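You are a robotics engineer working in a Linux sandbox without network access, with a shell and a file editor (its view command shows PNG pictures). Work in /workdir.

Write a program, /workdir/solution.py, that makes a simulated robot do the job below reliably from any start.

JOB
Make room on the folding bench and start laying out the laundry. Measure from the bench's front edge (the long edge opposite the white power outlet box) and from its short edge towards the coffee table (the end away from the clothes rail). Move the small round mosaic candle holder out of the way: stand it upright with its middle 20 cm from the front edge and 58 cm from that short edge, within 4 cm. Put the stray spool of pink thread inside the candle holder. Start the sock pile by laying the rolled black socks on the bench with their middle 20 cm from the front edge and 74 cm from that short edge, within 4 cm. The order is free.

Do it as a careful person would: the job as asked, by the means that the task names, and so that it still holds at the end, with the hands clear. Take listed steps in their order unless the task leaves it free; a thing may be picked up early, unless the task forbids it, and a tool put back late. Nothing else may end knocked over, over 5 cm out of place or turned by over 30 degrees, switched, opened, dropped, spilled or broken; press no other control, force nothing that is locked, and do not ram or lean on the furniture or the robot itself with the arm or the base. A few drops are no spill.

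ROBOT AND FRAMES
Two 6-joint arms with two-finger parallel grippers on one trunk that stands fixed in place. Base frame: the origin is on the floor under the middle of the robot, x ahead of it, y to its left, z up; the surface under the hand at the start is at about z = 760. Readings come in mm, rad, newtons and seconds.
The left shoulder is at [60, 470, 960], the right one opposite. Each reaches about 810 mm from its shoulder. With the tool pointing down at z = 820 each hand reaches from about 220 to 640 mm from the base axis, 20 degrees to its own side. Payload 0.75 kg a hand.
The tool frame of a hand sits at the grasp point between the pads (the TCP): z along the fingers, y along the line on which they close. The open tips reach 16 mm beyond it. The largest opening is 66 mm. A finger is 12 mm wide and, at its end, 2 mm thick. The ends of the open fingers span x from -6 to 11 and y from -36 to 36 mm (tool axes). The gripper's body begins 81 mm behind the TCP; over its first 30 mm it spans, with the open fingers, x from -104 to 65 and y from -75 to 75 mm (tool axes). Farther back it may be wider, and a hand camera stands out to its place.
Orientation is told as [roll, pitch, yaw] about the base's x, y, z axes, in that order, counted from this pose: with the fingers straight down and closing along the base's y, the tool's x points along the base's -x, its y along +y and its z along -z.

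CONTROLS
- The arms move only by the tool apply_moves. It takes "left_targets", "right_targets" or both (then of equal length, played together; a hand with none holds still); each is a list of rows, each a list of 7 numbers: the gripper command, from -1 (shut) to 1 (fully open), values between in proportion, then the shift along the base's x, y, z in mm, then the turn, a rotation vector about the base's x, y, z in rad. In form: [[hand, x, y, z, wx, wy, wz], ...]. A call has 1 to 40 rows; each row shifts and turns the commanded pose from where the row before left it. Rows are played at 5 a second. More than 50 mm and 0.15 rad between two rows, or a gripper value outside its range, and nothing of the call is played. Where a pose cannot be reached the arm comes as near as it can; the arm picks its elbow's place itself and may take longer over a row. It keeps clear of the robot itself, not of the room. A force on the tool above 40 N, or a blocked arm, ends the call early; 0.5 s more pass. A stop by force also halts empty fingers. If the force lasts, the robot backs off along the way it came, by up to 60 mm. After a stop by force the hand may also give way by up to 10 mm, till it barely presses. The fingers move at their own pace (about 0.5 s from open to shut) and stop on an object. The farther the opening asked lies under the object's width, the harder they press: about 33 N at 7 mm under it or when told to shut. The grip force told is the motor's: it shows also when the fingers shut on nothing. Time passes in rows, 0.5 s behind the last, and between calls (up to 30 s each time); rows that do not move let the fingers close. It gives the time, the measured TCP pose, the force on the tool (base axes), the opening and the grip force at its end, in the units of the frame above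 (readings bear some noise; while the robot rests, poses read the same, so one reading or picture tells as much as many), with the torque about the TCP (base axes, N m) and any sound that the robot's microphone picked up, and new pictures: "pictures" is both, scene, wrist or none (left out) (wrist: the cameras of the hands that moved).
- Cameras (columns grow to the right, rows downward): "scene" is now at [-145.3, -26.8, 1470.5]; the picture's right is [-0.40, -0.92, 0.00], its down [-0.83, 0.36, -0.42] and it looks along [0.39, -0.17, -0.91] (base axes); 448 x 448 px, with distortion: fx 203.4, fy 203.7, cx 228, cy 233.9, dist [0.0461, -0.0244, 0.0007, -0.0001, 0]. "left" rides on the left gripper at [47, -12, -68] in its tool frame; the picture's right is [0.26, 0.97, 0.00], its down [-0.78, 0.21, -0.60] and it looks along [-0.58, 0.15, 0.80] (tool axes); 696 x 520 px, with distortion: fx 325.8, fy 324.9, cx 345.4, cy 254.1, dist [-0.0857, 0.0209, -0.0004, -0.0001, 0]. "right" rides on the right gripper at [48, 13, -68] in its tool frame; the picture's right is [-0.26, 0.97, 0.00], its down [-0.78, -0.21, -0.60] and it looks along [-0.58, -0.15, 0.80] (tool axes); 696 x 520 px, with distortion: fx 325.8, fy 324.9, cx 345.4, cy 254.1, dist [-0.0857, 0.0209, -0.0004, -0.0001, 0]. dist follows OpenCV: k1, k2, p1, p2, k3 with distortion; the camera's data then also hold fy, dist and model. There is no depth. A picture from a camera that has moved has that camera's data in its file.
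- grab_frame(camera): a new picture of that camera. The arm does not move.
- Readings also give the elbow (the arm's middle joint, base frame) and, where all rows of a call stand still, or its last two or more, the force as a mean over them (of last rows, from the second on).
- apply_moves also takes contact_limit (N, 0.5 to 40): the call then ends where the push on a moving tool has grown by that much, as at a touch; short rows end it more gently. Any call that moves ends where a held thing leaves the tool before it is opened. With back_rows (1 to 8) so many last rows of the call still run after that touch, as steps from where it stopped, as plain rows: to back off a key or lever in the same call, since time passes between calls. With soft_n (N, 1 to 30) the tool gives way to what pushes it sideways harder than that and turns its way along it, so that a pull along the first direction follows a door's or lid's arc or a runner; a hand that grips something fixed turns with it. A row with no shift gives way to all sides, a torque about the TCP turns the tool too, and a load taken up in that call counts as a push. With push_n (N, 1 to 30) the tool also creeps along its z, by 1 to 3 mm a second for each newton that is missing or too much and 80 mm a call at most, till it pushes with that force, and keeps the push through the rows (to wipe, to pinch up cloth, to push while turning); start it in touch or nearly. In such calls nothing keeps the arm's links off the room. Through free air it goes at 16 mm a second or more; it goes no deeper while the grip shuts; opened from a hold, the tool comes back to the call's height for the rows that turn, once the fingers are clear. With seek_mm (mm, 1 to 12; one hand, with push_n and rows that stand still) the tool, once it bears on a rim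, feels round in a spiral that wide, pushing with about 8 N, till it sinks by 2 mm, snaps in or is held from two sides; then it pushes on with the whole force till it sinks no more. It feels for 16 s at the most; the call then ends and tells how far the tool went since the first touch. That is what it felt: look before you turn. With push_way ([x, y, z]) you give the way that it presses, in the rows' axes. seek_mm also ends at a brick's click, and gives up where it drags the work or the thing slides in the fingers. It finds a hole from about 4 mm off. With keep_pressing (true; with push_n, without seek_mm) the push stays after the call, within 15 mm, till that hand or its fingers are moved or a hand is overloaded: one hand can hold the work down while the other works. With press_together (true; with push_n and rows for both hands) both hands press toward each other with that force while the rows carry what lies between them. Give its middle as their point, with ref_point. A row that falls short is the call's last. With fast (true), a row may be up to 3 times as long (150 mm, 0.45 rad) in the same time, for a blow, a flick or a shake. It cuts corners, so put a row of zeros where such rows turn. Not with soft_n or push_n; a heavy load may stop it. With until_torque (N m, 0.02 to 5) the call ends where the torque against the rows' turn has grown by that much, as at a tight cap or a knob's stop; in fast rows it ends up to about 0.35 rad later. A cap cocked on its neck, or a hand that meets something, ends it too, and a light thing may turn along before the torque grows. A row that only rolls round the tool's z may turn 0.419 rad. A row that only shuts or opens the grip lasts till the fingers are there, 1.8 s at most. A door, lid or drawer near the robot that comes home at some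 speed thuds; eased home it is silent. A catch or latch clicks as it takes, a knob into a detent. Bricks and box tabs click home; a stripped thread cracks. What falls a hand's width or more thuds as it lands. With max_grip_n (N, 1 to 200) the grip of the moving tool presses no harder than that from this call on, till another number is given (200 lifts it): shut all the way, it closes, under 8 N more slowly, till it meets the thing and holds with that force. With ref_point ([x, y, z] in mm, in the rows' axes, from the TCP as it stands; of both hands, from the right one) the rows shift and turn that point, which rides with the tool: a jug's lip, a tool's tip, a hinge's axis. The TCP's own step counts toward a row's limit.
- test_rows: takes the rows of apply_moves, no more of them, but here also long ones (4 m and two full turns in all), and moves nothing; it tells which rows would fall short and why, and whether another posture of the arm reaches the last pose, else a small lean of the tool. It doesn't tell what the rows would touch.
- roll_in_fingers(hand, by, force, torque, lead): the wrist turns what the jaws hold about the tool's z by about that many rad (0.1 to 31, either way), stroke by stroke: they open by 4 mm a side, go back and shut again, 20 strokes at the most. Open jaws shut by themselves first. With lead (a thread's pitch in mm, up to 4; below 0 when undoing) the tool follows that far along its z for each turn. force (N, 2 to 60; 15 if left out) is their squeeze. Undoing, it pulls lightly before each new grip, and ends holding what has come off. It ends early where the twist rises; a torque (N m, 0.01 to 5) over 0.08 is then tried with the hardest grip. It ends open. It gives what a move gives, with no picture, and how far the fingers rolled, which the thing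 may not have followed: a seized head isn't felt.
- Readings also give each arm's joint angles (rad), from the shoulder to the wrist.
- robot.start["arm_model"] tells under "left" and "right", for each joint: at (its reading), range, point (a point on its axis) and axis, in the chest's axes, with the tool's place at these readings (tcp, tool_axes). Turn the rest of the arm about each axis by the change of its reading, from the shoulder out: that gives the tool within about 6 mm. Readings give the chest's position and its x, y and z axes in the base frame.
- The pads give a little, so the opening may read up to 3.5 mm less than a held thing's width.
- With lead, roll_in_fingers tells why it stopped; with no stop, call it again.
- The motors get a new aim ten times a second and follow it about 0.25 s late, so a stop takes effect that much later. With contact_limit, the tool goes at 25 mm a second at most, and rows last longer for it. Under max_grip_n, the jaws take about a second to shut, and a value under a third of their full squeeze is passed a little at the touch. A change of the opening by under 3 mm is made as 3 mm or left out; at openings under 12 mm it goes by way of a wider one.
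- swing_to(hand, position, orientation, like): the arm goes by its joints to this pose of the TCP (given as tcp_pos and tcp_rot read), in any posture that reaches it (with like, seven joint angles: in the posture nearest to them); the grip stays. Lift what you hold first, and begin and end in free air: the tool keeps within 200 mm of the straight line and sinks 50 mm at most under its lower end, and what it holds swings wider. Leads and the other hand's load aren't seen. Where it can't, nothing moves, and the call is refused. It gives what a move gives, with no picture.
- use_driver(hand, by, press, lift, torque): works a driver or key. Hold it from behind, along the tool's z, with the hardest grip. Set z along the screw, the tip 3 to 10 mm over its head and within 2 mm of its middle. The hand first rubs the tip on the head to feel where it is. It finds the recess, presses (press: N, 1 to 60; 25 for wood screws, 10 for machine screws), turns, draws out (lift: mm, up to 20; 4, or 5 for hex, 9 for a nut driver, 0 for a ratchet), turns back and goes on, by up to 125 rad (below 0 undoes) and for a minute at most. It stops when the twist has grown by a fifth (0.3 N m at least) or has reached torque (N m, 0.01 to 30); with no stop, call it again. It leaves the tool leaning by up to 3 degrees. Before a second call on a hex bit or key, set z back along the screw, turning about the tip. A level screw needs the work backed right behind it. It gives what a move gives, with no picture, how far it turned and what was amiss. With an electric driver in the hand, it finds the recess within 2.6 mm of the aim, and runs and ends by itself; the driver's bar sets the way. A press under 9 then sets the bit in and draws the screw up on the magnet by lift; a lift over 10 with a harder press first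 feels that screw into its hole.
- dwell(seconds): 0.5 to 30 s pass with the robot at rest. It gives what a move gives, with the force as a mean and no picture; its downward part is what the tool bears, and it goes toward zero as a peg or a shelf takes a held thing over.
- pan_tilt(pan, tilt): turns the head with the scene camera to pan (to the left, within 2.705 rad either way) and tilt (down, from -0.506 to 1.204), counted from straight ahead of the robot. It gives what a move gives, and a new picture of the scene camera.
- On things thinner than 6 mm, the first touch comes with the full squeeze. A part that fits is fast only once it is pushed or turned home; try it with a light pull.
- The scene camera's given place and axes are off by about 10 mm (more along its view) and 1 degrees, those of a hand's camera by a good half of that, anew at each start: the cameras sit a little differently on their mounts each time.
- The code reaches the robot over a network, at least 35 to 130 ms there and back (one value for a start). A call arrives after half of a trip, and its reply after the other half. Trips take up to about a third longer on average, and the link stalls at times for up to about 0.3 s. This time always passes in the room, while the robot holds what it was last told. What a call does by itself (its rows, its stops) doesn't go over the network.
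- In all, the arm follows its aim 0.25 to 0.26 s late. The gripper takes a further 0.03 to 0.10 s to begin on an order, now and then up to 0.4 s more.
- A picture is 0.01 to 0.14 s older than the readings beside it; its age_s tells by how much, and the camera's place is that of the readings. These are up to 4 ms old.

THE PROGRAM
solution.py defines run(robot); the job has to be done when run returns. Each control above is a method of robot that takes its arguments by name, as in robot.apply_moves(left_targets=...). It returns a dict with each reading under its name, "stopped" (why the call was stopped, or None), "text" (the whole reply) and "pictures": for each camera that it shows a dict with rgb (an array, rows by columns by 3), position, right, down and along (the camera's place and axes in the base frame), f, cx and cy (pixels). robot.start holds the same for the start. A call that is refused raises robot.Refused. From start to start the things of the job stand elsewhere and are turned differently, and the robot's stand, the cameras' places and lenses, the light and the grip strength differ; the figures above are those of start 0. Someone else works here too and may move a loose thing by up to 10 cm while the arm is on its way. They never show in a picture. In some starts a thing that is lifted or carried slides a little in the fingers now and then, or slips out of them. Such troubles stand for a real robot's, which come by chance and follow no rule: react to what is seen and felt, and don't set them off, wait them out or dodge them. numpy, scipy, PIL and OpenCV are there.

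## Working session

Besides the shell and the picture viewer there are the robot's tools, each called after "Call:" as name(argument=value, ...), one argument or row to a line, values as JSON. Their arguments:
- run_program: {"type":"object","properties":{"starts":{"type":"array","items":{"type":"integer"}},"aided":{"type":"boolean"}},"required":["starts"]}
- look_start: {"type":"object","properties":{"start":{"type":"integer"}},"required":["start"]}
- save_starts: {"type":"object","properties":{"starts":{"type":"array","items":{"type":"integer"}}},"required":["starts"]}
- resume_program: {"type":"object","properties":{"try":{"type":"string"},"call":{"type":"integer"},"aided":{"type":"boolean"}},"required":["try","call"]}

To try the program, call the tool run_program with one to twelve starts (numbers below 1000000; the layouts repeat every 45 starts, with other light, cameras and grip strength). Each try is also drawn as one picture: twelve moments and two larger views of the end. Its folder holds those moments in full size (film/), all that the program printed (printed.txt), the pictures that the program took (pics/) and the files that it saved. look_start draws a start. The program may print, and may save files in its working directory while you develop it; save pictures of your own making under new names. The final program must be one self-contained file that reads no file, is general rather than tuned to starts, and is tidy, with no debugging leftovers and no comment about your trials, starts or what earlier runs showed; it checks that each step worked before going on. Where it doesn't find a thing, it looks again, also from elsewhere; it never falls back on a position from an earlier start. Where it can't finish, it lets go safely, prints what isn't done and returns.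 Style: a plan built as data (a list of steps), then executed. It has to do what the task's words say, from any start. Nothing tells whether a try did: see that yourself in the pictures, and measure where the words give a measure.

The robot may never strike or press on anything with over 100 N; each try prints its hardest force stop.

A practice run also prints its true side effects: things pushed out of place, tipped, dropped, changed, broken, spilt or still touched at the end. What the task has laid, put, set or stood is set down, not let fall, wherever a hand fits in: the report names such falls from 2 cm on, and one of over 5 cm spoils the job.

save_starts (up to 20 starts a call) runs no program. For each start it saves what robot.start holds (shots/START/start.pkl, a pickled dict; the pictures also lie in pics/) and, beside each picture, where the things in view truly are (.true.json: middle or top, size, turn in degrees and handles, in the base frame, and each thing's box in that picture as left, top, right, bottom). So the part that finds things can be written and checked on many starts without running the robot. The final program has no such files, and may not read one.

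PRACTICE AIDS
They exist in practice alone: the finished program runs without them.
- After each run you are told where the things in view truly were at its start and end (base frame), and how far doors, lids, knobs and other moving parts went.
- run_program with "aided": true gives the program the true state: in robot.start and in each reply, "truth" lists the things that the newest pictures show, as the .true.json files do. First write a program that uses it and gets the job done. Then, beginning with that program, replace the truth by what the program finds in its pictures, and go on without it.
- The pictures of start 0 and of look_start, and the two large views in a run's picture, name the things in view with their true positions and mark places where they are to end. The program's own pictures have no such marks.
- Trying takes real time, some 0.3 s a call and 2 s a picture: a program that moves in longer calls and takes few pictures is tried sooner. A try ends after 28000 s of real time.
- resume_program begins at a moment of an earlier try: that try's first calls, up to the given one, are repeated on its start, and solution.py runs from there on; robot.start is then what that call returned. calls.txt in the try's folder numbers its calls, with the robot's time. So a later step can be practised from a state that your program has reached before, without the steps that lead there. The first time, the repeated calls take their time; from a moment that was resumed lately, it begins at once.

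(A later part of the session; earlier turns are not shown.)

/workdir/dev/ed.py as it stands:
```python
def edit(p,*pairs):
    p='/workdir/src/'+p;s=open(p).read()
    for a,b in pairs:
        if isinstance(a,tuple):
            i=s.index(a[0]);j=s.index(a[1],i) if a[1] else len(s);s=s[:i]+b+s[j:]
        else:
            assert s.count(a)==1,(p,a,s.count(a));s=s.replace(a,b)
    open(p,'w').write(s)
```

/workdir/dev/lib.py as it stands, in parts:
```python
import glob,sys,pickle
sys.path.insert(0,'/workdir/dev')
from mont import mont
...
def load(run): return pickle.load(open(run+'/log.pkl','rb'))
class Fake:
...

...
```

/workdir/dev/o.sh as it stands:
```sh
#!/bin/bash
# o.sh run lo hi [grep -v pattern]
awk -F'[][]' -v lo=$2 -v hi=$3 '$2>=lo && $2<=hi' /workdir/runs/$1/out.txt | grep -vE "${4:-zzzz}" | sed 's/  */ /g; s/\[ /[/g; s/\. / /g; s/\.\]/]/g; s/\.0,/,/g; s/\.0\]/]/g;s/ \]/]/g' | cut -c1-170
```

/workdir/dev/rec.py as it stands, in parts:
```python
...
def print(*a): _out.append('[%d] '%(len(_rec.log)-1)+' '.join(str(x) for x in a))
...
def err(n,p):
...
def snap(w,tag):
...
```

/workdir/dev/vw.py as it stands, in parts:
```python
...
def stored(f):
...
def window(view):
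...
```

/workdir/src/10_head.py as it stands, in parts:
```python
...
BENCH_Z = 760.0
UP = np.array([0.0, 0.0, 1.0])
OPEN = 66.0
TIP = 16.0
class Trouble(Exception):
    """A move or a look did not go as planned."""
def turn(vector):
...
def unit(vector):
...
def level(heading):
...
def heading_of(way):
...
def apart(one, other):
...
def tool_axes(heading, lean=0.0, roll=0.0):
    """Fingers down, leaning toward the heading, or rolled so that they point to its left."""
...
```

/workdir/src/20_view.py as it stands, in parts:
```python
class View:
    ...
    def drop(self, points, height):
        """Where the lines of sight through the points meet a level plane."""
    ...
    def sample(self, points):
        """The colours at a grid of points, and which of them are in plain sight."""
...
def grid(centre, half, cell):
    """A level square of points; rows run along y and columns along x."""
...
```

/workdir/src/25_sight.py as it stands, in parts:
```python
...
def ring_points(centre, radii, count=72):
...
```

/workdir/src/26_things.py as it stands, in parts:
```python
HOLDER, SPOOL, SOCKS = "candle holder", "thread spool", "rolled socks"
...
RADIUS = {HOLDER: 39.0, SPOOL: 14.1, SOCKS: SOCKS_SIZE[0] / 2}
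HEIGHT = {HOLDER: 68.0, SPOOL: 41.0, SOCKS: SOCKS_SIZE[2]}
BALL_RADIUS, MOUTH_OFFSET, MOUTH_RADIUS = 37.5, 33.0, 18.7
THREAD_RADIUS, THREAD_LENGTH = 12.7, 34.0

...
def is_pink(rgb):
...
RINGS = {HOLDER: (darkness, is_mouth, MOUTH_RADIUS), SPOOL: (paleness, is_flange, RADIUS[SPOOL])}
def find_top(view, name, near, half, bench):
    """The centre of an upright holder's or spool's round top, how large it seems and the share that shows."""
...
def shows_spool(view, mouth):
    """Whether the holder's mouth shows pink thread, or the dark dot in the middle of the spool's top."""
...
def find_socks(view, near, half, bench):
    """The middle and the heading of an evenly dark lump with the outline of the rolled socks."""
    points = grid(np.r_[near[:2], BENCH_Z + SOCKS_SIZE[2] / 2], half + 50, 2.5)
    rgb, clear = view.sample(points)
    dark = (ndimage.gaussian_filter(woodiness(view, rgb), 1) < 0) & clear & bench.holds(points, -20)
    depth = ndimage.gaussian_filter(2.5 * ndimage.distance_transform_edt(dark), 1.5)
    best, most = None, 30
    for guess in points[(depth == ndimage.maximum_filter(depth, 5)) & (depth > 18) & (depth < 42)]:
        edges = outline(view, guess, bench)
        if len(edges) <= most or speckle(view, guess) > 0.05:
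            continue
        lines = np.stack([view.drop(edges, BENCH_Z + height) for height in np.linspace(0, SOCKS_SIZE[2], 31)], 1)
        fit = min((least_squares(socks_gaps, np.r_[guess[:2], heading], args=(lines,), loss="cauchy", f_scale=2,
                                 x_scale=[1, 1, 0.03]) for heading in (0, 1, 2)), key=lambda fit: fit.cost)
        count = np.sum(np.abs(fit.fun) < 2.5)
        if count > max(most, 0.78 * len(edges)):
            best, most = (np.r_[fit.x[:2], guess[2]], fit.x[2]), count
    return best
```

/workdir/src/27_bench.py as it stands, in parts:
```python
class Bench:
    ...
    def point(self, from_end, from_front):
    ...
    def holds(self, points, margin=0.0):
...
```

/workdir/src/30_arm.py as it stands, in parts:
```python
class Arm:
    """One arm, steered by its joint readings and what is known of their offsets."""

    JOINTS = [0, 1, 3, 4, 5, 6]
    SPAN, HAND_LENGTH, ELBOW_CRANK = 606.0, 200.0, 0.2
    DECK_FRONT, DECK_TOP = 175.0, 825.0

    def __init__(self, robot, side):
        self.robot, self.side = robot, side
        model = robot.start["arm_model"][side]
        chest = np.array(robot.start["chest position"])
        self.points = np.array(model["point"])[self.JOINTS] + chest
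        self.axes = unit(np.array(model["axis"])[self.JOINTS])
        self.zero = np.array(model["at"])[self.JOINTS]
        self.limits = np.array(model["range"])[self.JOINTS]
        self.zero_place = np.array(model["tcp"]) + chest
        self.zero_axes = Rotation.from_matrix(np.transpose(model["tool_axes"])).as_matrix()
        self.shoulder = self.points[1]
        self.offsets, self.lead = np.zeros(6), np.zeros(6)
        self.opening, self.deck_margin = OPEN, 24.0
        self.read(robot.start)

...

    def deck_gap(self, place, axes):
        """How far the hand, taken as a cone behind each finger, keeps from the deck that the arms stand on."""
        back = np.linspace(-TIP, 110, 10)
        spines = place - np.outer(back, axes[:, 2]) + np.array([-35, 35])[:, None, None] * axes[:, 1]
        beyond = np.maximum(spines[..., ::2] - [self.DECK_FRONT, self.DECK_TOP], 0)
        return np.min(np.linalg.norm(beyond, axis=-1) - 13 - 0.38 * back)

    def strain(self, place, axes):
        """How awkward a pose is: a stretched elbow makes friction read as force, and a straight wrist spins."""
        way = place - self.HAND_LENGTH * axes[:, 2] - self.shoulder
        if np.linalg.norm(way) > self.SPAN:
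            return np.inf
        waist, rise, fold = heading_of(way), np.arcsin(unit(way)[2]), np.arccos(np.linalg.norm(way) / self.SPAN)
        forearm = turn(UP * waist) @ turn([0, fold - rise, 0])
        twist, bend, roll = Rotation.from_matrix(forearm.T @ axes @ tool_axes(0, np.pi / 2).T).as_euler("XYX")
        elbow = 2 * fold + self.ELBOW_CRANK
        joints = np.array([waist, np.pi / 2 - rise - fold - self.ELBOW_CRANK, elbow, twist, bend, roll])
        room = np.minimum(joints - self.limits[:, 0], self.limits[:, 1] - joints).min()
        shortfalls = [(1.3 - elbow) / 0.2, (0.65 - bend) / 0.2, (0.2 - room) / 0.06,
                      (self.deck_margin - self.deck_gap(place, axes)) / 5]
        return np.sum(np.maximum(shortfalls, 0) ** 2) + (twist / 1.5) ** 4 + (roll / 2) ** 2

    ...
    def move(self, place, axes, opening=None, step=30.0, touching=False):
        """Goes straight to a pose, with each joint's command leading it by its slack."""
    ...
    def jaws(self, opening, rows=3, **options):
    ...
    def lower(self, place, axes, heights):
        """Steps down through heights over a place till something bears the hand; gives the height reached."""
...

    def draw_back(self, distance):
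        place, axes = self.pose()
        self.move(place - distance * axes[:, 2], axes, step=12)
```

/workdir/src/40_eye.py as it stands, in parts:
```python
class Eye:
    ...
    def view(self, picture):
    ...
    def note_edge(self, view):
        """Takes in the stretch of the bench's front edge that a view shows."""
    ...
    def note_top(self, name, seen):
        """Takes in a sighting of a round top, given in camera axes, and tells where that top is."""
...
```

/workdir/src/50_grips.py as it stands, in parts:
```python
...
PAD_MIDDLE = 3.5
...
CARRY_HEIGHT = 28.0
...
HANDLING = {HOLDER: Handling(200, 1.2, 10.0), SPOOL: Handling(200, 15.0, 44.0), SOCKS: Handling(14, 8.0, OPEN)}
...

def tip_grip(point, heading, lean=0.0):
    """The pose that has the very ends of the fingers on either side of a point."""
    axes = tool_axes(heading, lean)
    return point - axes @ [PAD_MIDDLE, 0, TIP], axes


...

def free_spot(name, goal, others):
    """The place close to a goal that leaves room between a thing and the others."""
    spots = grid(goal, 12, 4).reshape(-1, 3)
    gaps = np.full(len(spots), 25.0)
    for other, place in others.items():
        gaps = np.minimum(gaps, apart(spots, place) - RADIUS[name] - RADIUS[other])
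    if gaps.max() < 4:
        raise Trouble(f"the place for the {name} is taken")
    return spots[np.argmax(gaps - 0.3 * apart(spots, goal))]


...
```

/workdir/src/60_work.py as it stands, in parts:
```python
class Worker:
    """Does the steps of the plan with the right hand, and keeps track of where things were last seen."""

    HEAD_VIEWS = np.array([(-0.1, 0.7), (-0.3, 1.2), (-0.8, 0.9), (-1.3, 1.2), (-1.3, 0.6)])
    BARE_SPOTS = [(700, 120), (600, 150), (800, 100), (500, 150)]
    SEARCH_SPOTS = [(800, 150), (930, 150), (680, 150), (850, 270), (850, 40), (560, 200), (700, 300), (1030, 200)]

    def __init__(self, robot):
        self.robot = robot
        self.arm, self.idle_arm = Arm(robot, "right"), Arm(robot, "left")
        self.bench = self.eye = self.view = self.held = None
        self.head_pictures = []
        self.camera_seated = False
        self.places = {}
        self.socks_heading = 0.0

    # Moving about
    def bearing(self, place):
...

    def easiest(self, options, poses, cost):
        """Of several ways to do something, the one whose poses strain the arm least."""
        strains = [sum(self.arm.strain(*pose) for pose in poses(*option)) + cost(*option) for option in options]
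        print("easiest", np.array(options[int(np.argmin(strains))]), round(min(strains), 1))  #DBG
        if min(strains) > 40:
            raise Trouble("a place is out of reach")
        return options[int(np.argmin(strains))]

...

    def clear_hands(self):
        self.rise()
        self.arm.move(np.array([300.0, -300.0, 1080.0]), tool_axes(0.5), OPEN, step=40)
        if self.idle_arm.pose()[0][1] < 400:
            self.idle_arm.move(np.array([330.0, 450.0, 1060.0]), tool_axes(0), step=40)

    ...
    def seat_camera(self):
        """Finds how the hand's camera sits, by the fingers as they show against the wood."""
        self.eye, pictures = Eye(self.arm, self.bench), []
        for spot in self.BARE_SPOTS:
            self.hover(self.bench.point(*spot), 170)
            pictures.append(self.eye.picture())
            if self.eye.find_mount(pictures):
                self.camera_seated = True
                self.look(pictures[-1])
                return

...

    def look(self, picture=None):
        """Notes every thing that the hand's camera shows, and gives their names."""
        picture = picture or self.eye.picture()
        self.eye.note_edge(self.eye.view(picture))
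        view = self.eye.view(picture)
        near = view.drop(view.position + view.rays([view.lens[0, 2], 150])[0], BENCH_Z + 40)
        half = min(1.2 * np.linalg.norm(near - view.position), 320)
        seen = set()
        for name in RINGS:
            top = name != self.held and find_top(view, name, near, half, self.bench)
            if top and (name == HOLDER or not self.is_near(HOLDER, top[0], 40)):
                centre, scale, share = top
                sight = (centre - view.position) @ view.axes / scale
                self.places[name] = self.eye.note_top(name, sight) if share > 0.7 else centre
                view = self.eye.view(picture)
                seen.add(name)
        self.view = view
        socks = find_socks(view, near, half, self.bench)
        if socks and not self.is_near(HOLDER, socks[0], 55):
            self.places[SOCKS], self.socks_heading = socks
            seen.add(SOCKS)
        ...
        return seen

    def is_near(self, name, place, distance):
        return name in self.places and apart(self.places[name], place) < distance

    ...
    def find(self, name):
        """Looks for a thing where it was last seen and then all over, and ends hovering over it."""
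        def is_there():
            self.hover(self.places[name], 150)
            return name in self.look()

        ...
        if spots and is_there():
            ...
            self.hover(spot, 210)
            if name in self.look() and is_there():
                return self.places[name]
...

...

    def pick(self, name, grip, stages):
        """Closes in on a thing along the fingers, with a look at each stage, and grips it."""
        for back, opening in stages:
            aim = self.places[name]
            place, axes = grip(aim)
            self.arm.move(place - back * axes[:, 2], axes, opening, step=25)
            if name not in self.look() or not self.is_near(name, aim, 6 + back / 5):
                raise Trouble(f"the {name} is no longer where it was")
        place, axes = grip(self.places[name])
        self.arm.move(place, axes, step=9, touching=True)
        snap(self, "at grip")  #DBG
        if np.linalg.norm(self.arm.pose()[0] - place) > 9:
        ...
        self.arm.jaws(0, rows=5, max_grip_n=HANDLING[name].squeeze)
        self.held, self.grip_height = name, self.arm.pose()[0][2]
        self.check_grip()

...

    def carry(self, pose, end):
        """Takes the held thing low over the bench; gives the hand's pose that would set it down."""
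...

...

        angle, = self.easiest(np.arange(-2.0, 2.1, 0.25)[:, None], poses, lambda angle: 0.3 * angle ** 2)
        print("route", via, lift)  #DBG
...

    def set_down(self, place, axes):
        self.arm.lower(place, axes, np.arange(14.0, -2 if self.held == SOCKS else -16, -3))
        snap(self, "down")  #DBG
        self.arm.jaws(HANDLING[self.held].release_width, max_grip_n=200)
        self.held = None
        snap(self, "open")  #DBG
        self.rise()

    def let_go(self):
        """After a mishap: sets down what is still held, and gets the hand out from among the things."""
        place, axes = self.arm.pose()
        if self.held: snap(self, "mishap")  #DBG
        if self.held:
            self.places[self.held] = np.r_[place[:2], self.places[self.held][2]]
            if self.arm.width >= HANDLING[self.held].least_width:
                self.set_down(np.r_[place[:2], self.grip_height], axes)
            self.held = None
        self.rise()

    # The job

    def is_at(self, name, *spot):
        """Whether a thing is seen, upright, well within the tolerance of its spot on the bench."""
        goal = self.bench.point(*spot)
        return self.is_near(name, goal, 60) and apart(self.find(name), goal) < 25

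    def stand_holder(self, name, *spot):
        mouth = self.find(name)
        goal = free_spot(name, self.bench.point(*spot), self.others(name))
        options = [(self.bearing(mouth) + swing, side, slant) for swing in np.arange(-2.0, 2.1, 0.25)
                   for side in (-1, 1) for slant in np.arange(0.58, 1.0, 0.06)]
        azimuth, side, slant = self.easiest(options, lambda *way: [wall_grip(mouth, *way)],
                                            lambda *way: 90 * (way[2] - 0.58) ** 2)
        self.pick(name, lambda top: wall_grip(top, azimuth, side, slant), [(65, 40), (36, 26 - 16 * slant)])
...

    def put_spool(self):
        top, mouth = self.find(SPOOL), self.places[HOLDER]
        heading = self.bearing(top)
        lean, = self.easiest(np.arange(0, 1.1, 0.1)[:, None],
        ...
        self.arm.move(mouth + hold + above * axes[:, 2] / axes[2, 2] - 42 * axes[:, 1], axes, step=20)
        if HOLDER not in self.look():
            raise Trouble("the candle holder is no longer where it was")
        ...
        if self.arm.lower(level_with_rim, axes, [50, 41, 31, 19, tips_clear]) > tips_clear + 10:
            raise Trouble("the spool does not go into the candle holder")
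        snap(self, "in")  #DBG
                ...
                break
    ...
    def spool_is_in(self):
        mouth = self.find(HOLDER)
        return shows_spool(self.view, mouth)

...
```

```bash
cd /workdir && cat > src/28_fallen.py <<'E'


def find_ball(view, near, half, bench):
    """The centre and axis of a holder that may have tipped, found by its many-coloured glass."""
    points = grid(np.r_[near[:2], BENCH_Z + BALL_RADIUS], half, 2)
    rgb, clear = view.sample(points)
    fine, coarse = (ndimage.gaussian_filter(np.diff(np.log(rgb + 15)), (blur, blur, 0)) for blur in (1, 2.2))
    motley = np.minimum(np.linalg.norm(fine - coarse, axis=-1) / 0.03, 1)
    motley *= ndimage.binary_erosion(clear & bench.holds(view.drop(points, BENCH_Z), -15), iterations=2)
    motley *= ~ndimage.binary_dilation(ndimage.binary_erosion(is_pink(rgb), iterations=3), iterations=6)
    disc = np.hypot(*np.mgrid[-19:20, -19:20]) < 19.5
    cover = cv2.filter2D(motley, -1, disc / disc.sum()) * (unit(view.position - points)[..., 2] > 0.6)
    return fit_mouth(view, points.reshape(-1, 3)[cover.argmax()]) if cover.max() > 0.7 else None


def fit_mouth(view, ball):
    """Refines a holder's centre and gives its axis by the black oval of its mouth, where that shows."""
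    points = grid(ball, 70, 0.5)
    rgb, clear = view.sample(points)
    shade = ndimage.gaussian_filter(rgb.mean(-1), 1.5)
    black = clear & (shade < 0.33 * np.percentile(shade[apart(points, ball) < 35], 60))
    black = ndimage.binary_opening(black, iterations=4).astype(np.uint8)

    def posed(guess):
        return ball + [guess[0], guess[1], 0], turn([guess[2], guess[3], 0]) @ UP

    def misfit(guess, rays):
        centre, axis = posed(guess)
        mouth = centre + MOUTH_OFFSET * axis - view.position
        gaps = np.linalg.norm(rays * (mouth @ axis / (rays @ axis))[:, None] - mouth, axis=1) - MOUTH_RADIUS
        return np.r_[gaps, guess[:2] / 6]

    for contour in sorted(cv2.findContours(black, cv2.RETR_EXTERNAL, cv2.CHAIN_APPROX_NONE)[0], key=len)[:-4:-1]:
        columns, rows = contour[np.linspace(0, len(contour) - 1, 50).astype(int), 0].T
        rays = unit(points[rows, columns] - view.position)
        sight = unit(rays.mean(0))
        axis = unit(unit(view.position + sight * ((ball - view.position) @ sight) - ball) - sight)
        fit = least_squares(misfit, [0, 0, -axis[1], axis[0]], args=(rays,), loss="soft_l1", x_scale=[30, 30, 1, 1])
        if np.mean(np.abs(fit.fun) < 1.5) > 0.75 and np.hypot(*fit.x[:2]) < 22:
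            return posed(fit.x)
    return ball, UNKNOWN


def thread_shape(view, points, centre, axis):
    """Which of the points have the thread of a spool with this centre and axis in their line of sight."""
    rays, eye = unit(points - view.position), view.position - centre
    across, aside = np.cross(rays, axis), np.cross(eye, axis)
    pace = np.linalg.norm(across, axis=-1)
    nearest = -(across @ aside) / pace ** 2
    miss = np.linalg.norm(aside + nearest[..., None] * across, axis=-1)
    entry = nearest - np.sqrt(np.maximum(THREAD_RADIUS ** 2 - miss ** 2, 0)) / pace
    return (miss < THREAD_RADIUS) & (np.abs(eye @ axis + entry * (rays @ axis)) < THREAD_LENGTH / 2)


def find_thread(view, near, half, bench):
    """The centre and axis of a spool that may lie on its side, found by its pink thread."""
    points = grid(np.r_[near[:2], BENCH_Z + RADIUS[SPOOL]], half, 2)
    rgb, clear = view.sample(points)
    cover = ndimage.gaussian_filter(1.0 * (is_pink(rgb) & clear & bench.holds(points)), 4)
    if cover.max() < 0.5:
        return None
    points = grid(points.reshape(-1, 3)[cover.argmax()], 32, 1)
    pink = is_pink(ndimage.gaussian_filter(view.sample(points)[0], (1, 1, 0)))
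    centre = points[pink].mean(0)
    axes = [level(heading) for heading in np.arange(0, np.pi, 0.06)]
    shapes = np.array([thread_shape(view, points, centre, axis) for axis in axes])
    overlaps = (shapes & pink).sum((1, 2)) / (shapes | pink).sum((1, 2))
    print("thread", cover.max(), overlaps.max(), overlaps.min(), pink.sum(), shapes[overlaps.argmax()].sum())  #DBG
    return centre, axes[overlaps.argmax()] if overlaps.max() > 0.7 else UNKNOWN
E
sed -i 's/^OPEN = 66.0/UNKNOWN = np.zeros(3)\nOPEN = 66.0/' src/10_head.py
cat > dev/t38.py <<'E'
from vw import *
til=[]
for run,i,v,T,B in stored('/tmp/v1.pkl'):
    c=np.array(T['holder']['centre']);c[2]=797
    if v.sample(ring_points(c,[40]))[1].mean()>.9 and unit(v.position-c)[2]>.7 and T['spool']['centre'][2]<783:
        f=find_ball(v,*window(v),B)
        til.append([T['holder']['tilt'],*([apart(f[0],c),np.degrees(np.arccos(f[1][2])),np.degrees(heading_of(f[1]))] if f[1].any() else [np.nan]*3)])
    if T['spool']['tilt']>50: f=find_thread(v,*window(v),B);f and print(f)
til=np.array(til);u=til[:,0]<9;print(u.sum(),np.isnan(til[u,1]).mean(),np.nanpercentile(til[u,1:3],[50,90,100],0).T,til[~u])
a=Arm(Fake(load('runs/012_start23')[0][2]),'right');print(a.limits.T)
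for z in (800,910,970):print(z,[round(float(a.strain(np.r_[(a.shoulder+r*level(.3))[:2],z],tool_axes(.3))),1) for r in (120,150,180,210,240,500,540,570,590)])
E
python3 dev/t38.py
```

```text
thread 0.838237893491564 0.6473175021987687 0.5269299820466786 747 1126
(array([ 429.87, -335.18,  774.1 ]), array([0., 0., 0.]))
thread 0.8361571455140275 0.6831775700934579 0.5746268656716418 751 1050
(array([ 426.41, -334.52,  774.1 ]), array([0., 0., 0.]))
thread 0.8843560961382545 0.7694394213381555 0.5269000853970965 885 1072
(array([ 422.21, -337.52,  774.1 ]), array([0.99, 0.12, 0.  ]))
64 0.484375 [[ 8.57 14.01 18.22]
 [ 6.22 10.53 15.95]] [[51. nan nan nan]
 [51. nan nan nan]
 [51. nan nan nan]
 [51. nan nan nan]
 [51. nan nan nan]
 [51. nan nan nan]]
[[-3.05 -1.82  0.03 -3.05 -1.83 -3.05]
 [ 3.05  1.22  3.11  3.05  2.2   3.05]]
800 [84.6, 34.3, 0.8, 0.3, 0.1, 0.0, 0.7, 4.4, 11.9]
910 [0.0, 0.0, 0.0, 0.0, 0.0, 0.0, 2.6, 10.0, inf]
970 [0.0, 0.0, 0.0, 0.0, 0.0, 0.8, 6.4, inf, inf]
```

```bash
cd /workdir && python3 - <<'E'
import sys;sys.path.insert(0,'/workdir/dev')
from ed import edit
edit('26_things.py',('37.5, 33.0, 18.7','37.5, 32.0, 18.7'),('12.7, 34.0','12.2, 28.0'))
edit('28_fallen.py',(('def fit_mouth',None),'''def largest_patch(points, mask):
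    labels, _ = ndimage.label(ndimage.binary_opening(mask, iterations=3))
    return points[labels == 1 + np.bincount(labels.ravel(), minlength=2)[1:].argmax()]


def fit_hull(view, patch, model, starts, spread):
    """The pose, near one of the starts, in which a model's points seem to span just what a patch spans."""
    ways = np.array([level(heading) for heading in np.arange(24) * np.pi / 12]).T

    def misfit(pose, start):
        gaps = (view.drop(model(*pose), patch[0, 2]) @ ways).max(0) - (patch @ ways).max(0)
        return np.r_[gaps, (pose - start) / spread]

    if len(patch) == 0:
        return None
    fit = min((least_squares(misfit, start, args=(np.array(start),), loss="soft_l1", x_scale=spread, max_nfev=30)
               for start in starts), key=lambda fit: fit.cost)
    print("hull", fit.x, np.sort(np.abs(fit.fun[:24]))[[12, 20, 23]], fit.fun[:24].mean().round(2), fit.fun[24:])  #DBG
    return fit.x if np.sqrt(np.mean(fit.fun ** 2)) < 1.3 else None


def fit_mouth(view, ball):
    """Refines a holder's centre and gives its axis by the black oval of its mouth, where that shows."""
    def rim(x, y, tilt, heading):
        spin = turn(tilt * level(heading + np.pi / 2))
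        return [x, y, ball[2]] + ring_points(MOUTH_OFFSET * UP, [MOUTH_RADIUS])[:, 0] @ spin.T

    points = grid(ball, 60, 0.7)
    rgb, clear = view.sample(points)
    shade = ndimage.gaussian_filter(rgb.mean(-1), 1.2)
    black = clear & (shade < 0.33 * np.percentile(shade[apart(points, ball) < 35], 60))
    starts = [(*ball[:2], 1.0, heading) for heading in range(6)]
    pose = fit_hull(view, largest_patch(points, black), rim, starts, [6, 6, 2, 9])
    if pose is None:
        return ball, UNKNOWN
    centre = np.r_[pose[:2], ball[2]]
    return centre, unit(rim(*pose).mean(0) - centre)


def find_thread(view, near, half, bench):
    """The centre and axis of a spool that may lie on its side, found by its pink thread."""
    def ends(x, y, z, heading):
        axis = level(heading)
        side = unit(np.cross(axis, view.position - [x, y, z]))
        angles = np.linspace(-1.5, 1.5, 21)[:, None]
        arc = [x, y, z] + THREAD_RADIUS * (np.sin(angles) * side + np.cos(angles) * np.cross(side, axis))
        return np.vstack([arc - axis * THREAD_LENGTH / 2, arc + axis * THREAD_LENGTH / 2])

    points = grid(np.r_[near[:2], BENCH_Z + RADIUS[SPOOL]], half, 1)
    rgb, clear = view.sample(points)
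    pink = largest_patch(points, is_pink(cv2.blur(rgb, (3, 3))) & clear & bench.holds(points))
    if len(pink) < 300:
        return None
    pose = fit_hull(view, pink, ends, [(*pink.mean(0), heading) for heading in range(3)], [9, 9, 5, 9])
    return (pink.mean(0), UNKNOWN) if pose is None else (pose[:3], level(pose[3]))
'''))
E
python3 dev/t38.py > /tmp/o.txt; grep -c hull /tmp/o.txt; grep hull /tmp/o.txt | awk 'NR%4==0' | sed 's/  */ /g'; grep -B1 -v hull /tmp/o.txt | head -22
```

```text
71
hull [ 271.04 -315.56 0.23 6.92] [0.61 1.26 3.88] 0.16 [-1.08 -1.26 -0.39 0.32]
hull [ 380.45 -103.41 0.15 0.78] [0.32 0.48 0.77] 0.17 [-0.36 -0.62 -0.43 0.09]
hull [ 340.84 -314.87 0.25 0.67] [0.41 1.1 4.45] 0.13 [-0.51 -0.51 -0.38 -0.04]
hull [489.21 -51.65 2.36 0.79] [4.6 6.63 7.7 ] -4.23 [-0.05 0.64 0.68 -0.02]
hull [283.5 -76.89 -0.19 3.73] [0.42 0.66 0.92] 0.19 [-0.55 -0.48 -0.6 0.08]
hull [ 432.78 -117.75 0.1 0.75] [0.18 0.32 0.73] 0.04 [-1. 0.27 -0.45 -0.25]
hull [507.17 -90.7 0.08 0.75] [0.27 0.52 2.2 ] 0.09 [-1.02 -0.5 -0.46 -0.03]
hull [526.97 -17.63 0.07 7.39] [0.41 0.67 0.87] 0.25 [-2.19 -2.13 -0.47 0.38]
hull [ 239.66 -352.33 0.26 0.72] [0.65 1.29 4.19] 0.18 [-0.58 -0.61 -0.37 -0.03]
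hull [ 309.44 -281.96 0.24 6.93] [0.63 1.17 4.23] 0.19 [-1.1 -1.2 -0.38 0.33]
hull [ 314.68 -288.28 -0.19 3.89] [0.49 1.17 3.66] 0.16 [-1.04 -1.06 -0.59 0.32]
hull [ 391.64 -140.04 1.18 -0.01] [2.95 4.07 4.54] 2.39 [-1.02 -0.41 0.09 -0. ]
hull [ 386.22 -137.47 0.15 0.72] [0.26 0.58 0.79] 0.14 [-0.36 -0.72 -0.43 -0.03]
hull [ 490.37 -100.46 0.12 0.82] [0.4 0.65 2.24] 0.18 [-1.92 -0.73 -0.44 0.09]
hull [ 348.07 -259.11 0.16 0.74] [0.3 0.86 2.29] 0.18 [-1.04 -0.82 -0.42 0.08]
hull [ 265.25 -316.87 0.23 0.7 ] [0.56 1.35 4.84] 0.13 [-0.36 -0.68 -0.38 -0.03]
hull [ 449.38 -337.61 744.11 0.04] [0.63 1.02 1.81] 0.1 [ 2.14 -0.27 -6. 0. ]
hull [ 449.38 -337.61  744.11    0.04] [0.63 1.02 1.81] 0.1 [ 2.14 -0.27 -6.    0.  ]
(array([ 430.09, -335.19,  774.1 ]), array([0., 0., 0.]))
--
hull [ 440.13 -335.91  746.37    0.05] [0.57 0.96 1.13] 0.16 [ 1.52 -0.15 -5.55  0.01]
(array([ 440.13, -335.91,  746.37]), array([1.  , 0.05, 0.  ]))
hull [ 428.63 -348.    756.06    0.07] [0.4  1.21 1.62] 0.2 [ 0.7  -1.16 -3.61  0.01]
(array([ 428.63, -348.  ,  756.06]), array([1.  , 0.07, 0.  ]))
64 0.078125 [[ 7.79 13.1  19.06]
 [ 8.23 13.88 16.61]] [[51.     nan   nan   nan]
 [51.    4.28 82.17 -0.6 ]
 [51.     nan   nan   nan]
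 [51.     nan   nan   nan]
 [51.    3.8  54.53 -8.5 ]
 [51.    3.87 54.36 -8.63]]
[[-3.05 -1.82  0.03 -3.05 -1.83 -3.05]
 [ 3.05  1.22  3.11  3.05  2.2   3.05]]
800 [84.6, 34.3, 0.8, 0.3, 0.1, 0.0, 0.7, 4.4, 11.9]
910 [0.0, 0.0, 0.0, 0.0, 0.0, 0.0, 2.6, 10.0, inf]
970 [0.0, 0.0, 0.0, 0.0, 0.0, 0.8, 6.4, inf, inf]
```

```bash
cd /workdir && python3 - <<'E'
import sys;sys.path.insert(0,'/workdir/dev')
from ed import edit
edit('26_things.py',('12.2, 28.0','11.2, 26.0'),
('"""The middle and the heading of an evenly','"""The middle and the long axis of an evenly'),
('guess[2]], fit.x[2]), count','guess[2]], level(fit.x[2])), count'))
edit('28_fallen.py',('''    black = clear & (shade < 0.33 * np.percentile(shade[apart(points, ball) < 35], 60))
''','''    darkest, usual = np.percentile(shade[clear & (apart(points, ball) < 42)], [1, 50])
    black = clear & (shade < 0.7 * darkest + 0.3 * usual)
'''))
edit('30_arm.py',(('    def deck_gap','    def strain'),'''    def deck_gap(self, place, axes):
        """How far the hand keeps from the deck that the arms stand on."""
        centres, radii = hand_balls(place, axes)
        return np.min(np.linalg.norm(np.maximum(centres[..., ::2] - self.DECK_EDGE, 0), axis=-1) - radii)

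'''),('DECK_FRONT, DECK_TOP = 175.0, 825.0','DECK_EDGE = np.array([175.0, 825.0])'),
('self.opening, self.deck_margin = OPEN, 24.0','self.opening = OPEN'),('self.deck_margin - ','24 - '),
('class Arm:','''def hand_balls(place, axes):
    """The hand's bulk, as a row of ever larger balls behind each finger."""
    back = np.linspace(-TIP, 110, 10)
    return place - np.outer(back, axes[:, 2]) + np.array([-35, 35])[:, None, None] * axes[:, 1], 13 + 0.38 * back


class Arm:'''),
(('    def draw_back',None),'''    def shift(self, way, step):
        place, axes = self.pose()
        self.move(place + way, axes, step=step)
'''))
edit('50_grips.py',
('''def tip_grip(point, heading, lean=0.0):
    """The pose that has the very ends of the fingers on either side of a point."""
    axes = tool_axes(heading, lean)
    return point - axes @ [PAD_MIDDLE, 0, TIP], axes
''','''def tip_grip(point, heading, lean, bite=0.0):
    """The pose that has a point between the fingers, this far behind their ends."""
    axes = tool_axes(heading, lean)
    return point - axes @ [PAD_MIDDLE, 0, TIP - bite], axes


def hook_path(centre, axis):
    """The way of a hook that dips in over the upper lip of the tipped holder and rolls it upright."""
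    tilt, outward = np.arccos(axis[2]), level(heading_of(axis))
    rolled = np.linspace(0, tilt - 0.12, 5)[:, None]
    lip = tilt - rolled - np.arctan2(MOUTH_RADIUS, MOUTH_OFFSET)
    path = centre + 9 * outward + BALL_RADIUS * ((np.sin(lip) - rolled) * outward + np.cos(lip) * UP)
    return [path[0] + 10 * outward + 50 * UP, path[0] + 6 * outward, *path[1:]]
'''),
(('def free_spot','    gaps = np.full'),'''def crowding(pose, others):
    """A cost for how deep the hand would be in the other things."""
    centres, radii = hand_balls(*pose)
    cost = 0.0
    for name, place in others.items():
        gaps = np.linalg.norm(centres - np.r_[place[:2], BENCH_Z + HEIGHT[name] / 2], axis=-1) - radii - RADIUS[name]
        cost += np.clip(-gaps.min(), 0, 25)
    return cost


def free_spot(name, goal, leeway, others):
    """The place close to a goal that leaves room between a thing and the others."""
    spots = grid(goal, leeway, 4).reshape(-1, 3)
'''))
edit('60_work.py',
('''        self.places = {}
        self.socks_heading = 0.0
''','''        self.places, self.axes = {}, {}
'''),
('self.view = self.held = None','self.view = self.held = self.grip_pose = None'),
(('    def easiest','    def clear_hands'),'''    def easiest(self, options, poses, cost, others=None):
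        """Of several ways to do something, the one whose poses strain the arm least and keep off other things."""
        strains = [cost(*option) + sum(self.arm.strain(*pose) + crowding(pose, others or {}) for pose in poses(*option))
                   for option in options]
        print("easiest", np.array(options[int(np.argmin(strains))]), round(min(strains), 1))  #DBG
        if min(strains) > 40:
            raise Trouble("a place is out of reach")
        return options[int(np.argmin(strains))]

    def hover(self, place, height, swing=0.0):
        """Brings the hand's camera to where it sees a place well."""
        heading = self.bearing(place)

        def poses(back, lean):
            axes = tool_axes(heading, lean) @ turn(-swing * UP)
            return [(np.r_[place[:2], BENCH_Z + height] - back * level(heading), axes)]

        options = [((height - 60) * np.tan(lean + ahead), lean)
                   for lean in np.arange(0, 1.0, 0.15) for ahead in (0, 0.2)]
        best = self.easiest(options, poses, lambda back, lean: lean + back / 100)
        self.rise()
        self.arm.move(*poses(*best)[0], OPEN, step=40)

    def rise(self):
        """Draws the hand back along its fingers till it is over everything on the bench."""
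        place, axes = self.arm.pose()
        if place[2] < BENCH_Z + 110:
            self.arm.shift(-axes[:, 2] * min((BENCH_Z + 125 - place[2]) / -axes[2, 2], 130), 12)

'''),
(('    def look(self','    def is_near'),'''    def look(self, sought=None, picture=None):
        """Notes the things that the hand's camera shows, and tells whether the sought one, even fallen, is there."""
        picture = picture or self.eye.picture()
        self.eye.note_edge(self.eye.view(picture))
        view = self.eye.view(picture)
        near = view.drop(view.position + view.rays([view.lens[0, 2], 150])[0], BENCH_Z + 40)
        area = near, min(1.2 * np.linalg.norm(near - view.position), 320), self.bench
        seen = set()
        for name in RINGS:
            top = name != self.held and find_top(view, name, *area)
            found = None
            if top and not self.is_in_holder(name, top[0]):
                centre, scale, share = top
                sight = (centre - view.position) @ view.axes / scale
                found = self.eye.note_top(name, sight) if share > 0.7 else centre, UP
                view = self.eye.view(picture)
            elif name == sought:
                found = FALLEN[name](view, *area)
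            if found and not self.is_in_holder(name, found[0]):
                self.places[name], self.axes[name] = found
                seen.add(name)
        found = self.held != SOCKS and find_socks(view, *area)
        if found and not self.is_in_holder(SOCKS, found[0]):
            self.places[SOCKS], self.axes[SOCKS] = found
            seen.add(SOCKS)
        self.view = view
        print("seen", *[(n, self.places[n].round(), err(n, self.places[n]), *([self.axes[n]] if n != SOCKS and self.axes[n][2] < 1 else [])) for n in seen])  #DBG
        return sought in seen

    def is_in_holder(self, name, place):
        return name != HOLDER and self.is_near(HOLDER, place, 40)

    def is_upright(self, name):
        return self.axes[name][2] == 1

'''),
('self.look(pictures[-1])','self.look(picture=pictures[-1])'),
('return name in self.look()','return self.look(name)'),('if name in self.look() and is_there','if self.look(name) and is_there'),
(('    def pick(self','        snap(self, "at grip")'),'''    def pick(self, name, grip, stages):
        """Closes in on a thing along the fingers, with a look at each stage, and grips it."""
        for back, opening in stages:
            aim, axis = self.places[name], self.axes[name]
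            place, axes = grip(aim)
            self.arm.move(place - back * axes[:, 2], axes, opening, step=25)
            if not (self.look(name) and self.is_near(name, aim, 6 + back / 5) and abs(axis @ self.axes[name]) > 0.9):
                raise Trouble(f"the {name} is no longer where it was")
        place, axes = grip(self.places[name])
        self.arm.move(place, axes, step=9, touching=True)
'''),
('self.held, self.grip_height = name, self.arm.pose()[0][2]','self.held, self.grip_pose = name, self.arm.pose()'),
('''poses, lambda angle: 0.3 * angle ** 2)''','''poses, lambda angle: 0.3 * angle ** 2,
                              self.others(self.held))'''),
(('    def set_down','    # The job'),'''    def set_down(self, place, axes):
        """Lowers the held thing till it rests, lets go and backs off, flatter than slanted fingers point."""
        self.arm.lower(place, axes, np.arange(14.0, -2 if self.held == SOCKS else -16, -3))
        snap(self, "down")  #DBG
        name, self.held = self.held, None
        self.arm.jaws(HANDLING[name].release_width, max_grip_n=200)
        snap(self, "open")  #DBG
        self.arm.shift(-20 * unit(axes[:, 2] * [1, 1, 0.55]), 4)
        snap(self, "backed")  #DBG
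        self.rise()

    def let_go(self):
        """After a mishap: sets down what is still held, and gets the hand out from among the things."""
        if self.held:
            snap(self, "mishap")  #DBG
            place, axes = self.arm.pose()
            lift = (place - self.grip_pose[0]) * UP
            holding = self.arm.width >= HANDLING[self.held].least_width
            if holding and lift[2] > CARRY_HEIGHT + 15:
                place, axes = self.grip_pose[0] + lift, self.grip_pose[1]
                self.arm.move(place, axes, step=24)
            self.places[self.held] = np.r_[place[:2], self.places[self.held][2]]
            if holding:
                self.set_down(place - lift, axes)
            self.held = None
        self.rise()

'''),
('apart(self.find(name), goal) < 25','apart(self.find(name), goal) < 25 and (\n            name == SOCKS or self.is_upright(name))'),
('''        mouth = self.find(name)
        goal = free_spot(name, self.bench.point(*spot), self.others(name))
''','''        mouth = self.find(name)
        if not self.is_upright(name):
            self.right_holder()
            return
        goal = free_spot(name, self.bench.point(*spot), 12, self.others(name))
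'''),
('''    def put_spool(self):
        top, mouth = self.find(SPOOL), self.places[HOLDER]
''','''    def right_holder(self):
        """Looks round the tipped holder for its mouth, and rolls it back onto its foot with the shut fingers."""
        for ahead, swing in ((0, 0), (50, -1.7), (50, 1.7), (-50, 0)):
            ball = self.places[HOLDER]
            self.hover(ball + ahead * level(self.bearing(ball)), 150, swing)
            if self.look(HOLDER) and self.axes[HOLDER] @ unit(self.view.position - ball) > 0.42:
                break
        else:
            del self.places[HOLDER]
            raise Trouble("the mouth of the tipped candle holder does not show")
        if self.axes[HOLDER][2] > 0.85:
            return
        path, heading = hook_path(self.places[HOLDER], self.axes[HOLDER]), self.bearing(ball)

        def poses(lean):
            return [tip_grip(point, heading, lean, 12) for point in path]

        first, *rest = poses(*self.easiest(np.arange(-0.4, 0.9, 0.1)[:, None], poses, lambda lean: 40 * lean ** 2))
        self.arm.move(*first, 0)
        for pose in rest:
            self.arm.move(*pose, step=6, touching=True)
            snap(self, "hook")  #DBG
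        self.places[HOLDER] = path[-1]

    def stand_spool(self):
        """Takes the lying spool by its waist with slanted fingers, swings it upright and stands it on bare wood."""
        middle, along, others = self.places[SPOOL], heading_of(self.axes[SPOOL]), self.others(SPOOL)
        spot = free_spot(HOLDER, self.bench.point(*self.PARKING_SPOT), 60, others) + HEIGHT[SPOOL] / 2 * UP

        def poses(heading, lean, swing):
            return [tip_grip(middle, heading, lean, 7), tip_grip(spot + CARRY_HEIGHT * UP, heading + swing / 2, 0, 7),
                    tip_grip(spot, heading + swing, lean - np.sign(lean) * np.pi / 2, 7)]

        options = [(along + flip, lean, swing) for flip in (0, np.pi) for lean in (-0.75, -0.6, 0.6, 0.75)
                   for swing in np.arange(-2.0, 2.1, 0.25)]
        heading, lean, swing = self.easiest(options, poses, lambda _, lean, swing: swing ** 2 - 9 * abs(lean), others)
        self.pick(SPOOL, lambda waist: tip_grip(waist, self.aligned(SPOOL, heading), lean, 7), [(100, OPEN), (45, 56)])
        _, halfway, upright = poses(heading, lean, swing)
        self.carry(tip_grip(self.places[SPOOL], heading, 0, 7), spot, [swing / 2])
        self.arm.move(upright[0] + CARRY_HEIGHT * UP, upright[1])
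        self.set_down(*upright)

    def aligned(self, name, heading):
        """The heading along a lying thing that is nearest to the given one."""
        return heading_of(self.axes[name] * (self.axes[name] @ level(heading)))

    def put_spool(self):
        if not self.is_upright(HOLDER):
            raise Trouble("the candle holder is not upright")
        top, mouth = self.find(SPOOL), self.places[HOLDER]
        if not self.is_upright(SPOOL):
            self.stand_spool()
            return
'''),
('    def carry(self, pose, end):','    def carry(self, pose, end, angles=np.arange(-2.0, 2.1, 0.25)):'),
('self.easiest(np.arange(-2.0, 2.1, 0.25)[:, None], poses','self.easiest(np.c_[angles], poses'),
('if HOLDER not in self.look():','if not (self.look(HOLDER) and self.is_upright(HOLDER) and self.is_near(HOLDER, mouth, 25)):'),
('''            raise Trouble("the spool does not go''','''            self.arm.move(level_with_rim + above * UP, axes, step=8)
            raise Trouble("the spool does not go'''),
('return shows_spool(self.view, mouth)','return self.is_upright(HOLDER) and shows_spool(self.view, mouth)'),
(('        goal = free_spot(name, self.bench.point(*spot), self.others(name))',None),'''        goal = free_spot(name, self.bench.point(*spot), 12, self.others(name))

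        def grip(middle, heading, lean):
            return tip_grip(middle - 15 * UP, self.aligned(name, heading), lean)

        options = [(heading_of(flip * self.axes[name]), lean) for flip in (-1, 1) for lean in np.arange(-0.6, 0.7, 0.1)]
        way = self.easiest(options, lambda *way: [grip(middle, *way)], lambda _, lean: 10 * lean ** 2, self.others(name))
        self.pick(name, lambda middle: grip(middle, *way), [(100, OPEN), (60, OPEN)])
        self.set_down(*self.carry(self.arm.pose(), goal))
'''),
('    SEARCH_SPOTS =','    PARKING_SPOT = (780, 180)\n    SEARCH_SPOTS ='),
('(700, 300), (1030, 200)]','(700, 300), (1030, 200),\n                    (540, 340)]'),
('(-0.1, 0.7), (-0.3, 1.2), (-0.8, 0.9), (-1.3, 1.2), (-1.3, 0.6)','(-1.3, 1.2), (-1.3, 0.6), (-0.8, 0.9), (-0.1, 0.7), (-0.3, 1.2)'))
open('/workdir/src/28_fallen.py','a').write('\n\nFALLEN = {HOLDER: find_ball, SPOOL: find_thread}\n')
E
sh dev/build.sh; bash dev/o.sh 012_start24 44 52 "edge|note"
```

```text
[44] move [518 -170 862] [1.7 1.2 3.5] [0 -0 -0.01] q [0.59 0.72 1.13 -0.02 1.17 0.03] F [-20.7 -12.7 -1] w 60.0
[45] seen ('thread spool', ([519., -169., 801]), ([-4., -4]))
[46] move [519 -169 832] [1.2 -0.2 1.2] [0 -0.01 0] q [0.59 0.76 1.17 -0.03 1.08 0.02] F [5.7 3.3 4.9] w 48.0
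[47] seen ('thread spool', ([519., -169., 801]), ([-4., -4]))
[48] move [521 -168 812] [-2.5 -2.9 -5.7] [-0.01 0.02 -0.01] q [0.59 0.8 1.18 -0.03 1.06 0.03] F [-11.1 -8.7 3.6] w 48.0
[49] SNAP at grip w 48.0 tcp [518 -171 807] ([316, -281, 794], 0) ([523, -165, 781], 0) ([304, -130, 781], None)
[50] in hand [0.85 1.06 5.96]
[50] easiest [0] 0.0
[50] route [452.75 -205.78 801] 28.0
[51] move [520 -170 835] [-3.8 -2.5 -1.3] [-0.01 0.01 -0] q [0.59 0.76 1.17 -0.03 1.11 0.03] F [-3.6 -2.8 -9] w 26.6
[52] SNAP lifted w 26.6 tcp [516 -172 834] ([316, -281, 794], 0) ([521, -168, 808], 0) ([304, -130, 781], None)
```

Call:
run_program(
  starts=[22,23,30,20],
  aided=true,
)

```text
start 22: the program ran to its end; ended at 213 s after 181 calls; force stops 0; side effects: none; picture: runs/014_start22/film.png
truly, at the start (base frame, mm): mosaic candle holder middle [320.0, -83.0, 794.0], turned -82.0 degrees; front of the bench top [247.0, -247.0, 760.0], turned -135.0 degrees; thread spool middle [523.0, -144.0, 781.0], turned -76.0 degrees; rolled socks middle [234.0, -201.0, 781.0]; washcloth middle [372.0, -497.0, 766.0], its own corners [[381.0, -330.0, 763.0], [207.0, -568.0, 763.0], [240.0, -535.0, 769.0], [474.0, -363.0, 763.0]], 59% lying open
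truly, at the end (base frame, mm): mosaic candle holder middle [249.0, -354.0, 794.0], turned -90.0 degrees; front of the bench top [247.0, -247.0, 760.0], turned -135.0 degrees; thread spool middle [250.0, -348.0, 786.0], turned -33.0 degrees; rolled socks middle [356.0, -239.0, 781.0]; washcloth middle [372.0, -497.0, 766.0], its own corners [[381.0, -330.0, 763.0], [207.0, -568.0, 763.0], [240.0, -535.0, 769.0], [474.0, -363.0, 763.0]], 59% lying open

start 23: the program ran to its end; ended at 124 s after 109 calls; force stops 0; side effects: none; picture: runs/014_start23/film.png
truly, at the start (base frame, mm): mosaic candle holder middle [384.0, -138.0, 794.0], turned 65.0 degrees; front of the bench top [318.0, -247.0, 760.0], turned -135.0 degrees; thread spool middle [571.0, -188.0, 781.0], turned 16.0 degrees; rolled socks middle [304.0, -201.0, 781.0]; washcloth middle [443.0, -497.0, 766.0], its own corners [[452.0, -330.0, 763.0], [277.0, -568.0, 763.0], [311.0, -535.0, 769.0], [544.0, -363.0, 763.0]], 59% lying open
truly, at the end (base frame, mm): mosaic candle holder middle [309.0, -357.0, 794.0], turned 37.0 degrees; front of the bench top [318.0, -247.0, 760.0], turned -135.0 degrees; thread spool middle [313.0, -355.0, 786.0], turned 59.0 degrees; rolled socks middle [422.0, -244.0, 781.0]; washcloth middle [443.0, -497.0, 766.0], its own corners [[452.0, -330.0, 763.0], [277.0, -568.0, 763.0], [311.0, -535.0, 769.0], [544.0, -363.0, 763.0]], 59% lying open

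start 30: the program ran to its end; ended at 352 s after 267 calls; force stops 0; side effects: none; picture: runs/014_start30/film.png
truly, at the start (base frame, mm): mosaic candle holder middle [452.0, 88.0, 794.0], turned 72.0 degrees; front of the bench top [318.0, -177.0, 760.0], turned -135.0 degrees; thread spool middle [560.0, -132.0, 781.0], turned -103.0 degrees; rolled socks middle [304.0, -130.0, 781.0]; washcloth middle [443.0, -426.0, 766.0], its own corners [[452.0, -259.0, 763.0], [277.0, -497.0, 763.0], [311.0, -464.0, 769.0], [544.0, -292.0, 763.0]], 59% lying open
truly, at the end (base frame, mm): mosaic candle holder middle [317.0, -277.0, 794.0], turned 126.0 degrees; front of the bench top [318.0, -177.0, 760.0], turned -135.0 degrees; rolled socks middle [433.0, -168.0, 781.0]; washcloth middle [443.0, -426.0, 766.0], its own corners [[452.0, -259.0, 763.0], [277.0, -498.0, 763.0], [311.0, -464.0, 769.0], [544.0, -292.0, 763.0]], 58% lying open

start 20: the program ran to its end; ended at 173 s after 152 calls; force stops 0; side effects: none; picture: runs/014_start20/film.png
truly, at the start (base frame, mm): mosaic candle holder middle [391.0, -1.0, 794.0], turned -92.0 degrees; front of the bench top [318.0, -177.0, 760.0], turned -135.0 degrees; thread spool middle [553.0, -168.0, 781.0], turned -114.0 degrees; rolled socks middle [304.0, -130.0, 781.0]; washcloth middle [443.0, -426.0, 766.0], its own corners [[452.0, -259.0, 763.0], [277.0, -497.0, 763.0], [311.0, -464.0, 769.0], [544.0, -292.0, 763.0]], 59% lying open
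truly, at the end (base frame, mm): mosaic candle holder middle [311.0, -284.0, 794.0], turned -135.0 degrees; front of the bench top [318.0, -177.0, 760.0], turned -135.0 degrees; thread spool middle [311.0, -284.0, 780.0], turned 141.0 degrees; rolled socks middle [423.0, -175.0, 781.0]; washcloth middle [443.0, -426.0, 766.0], its own corners [[452.0, -259.0, 763.0], [277.0, -497.0, 763.0], [311.0, -464.0, 769.0], [544.0, -292.0, 763.0]], 59% lying open
```

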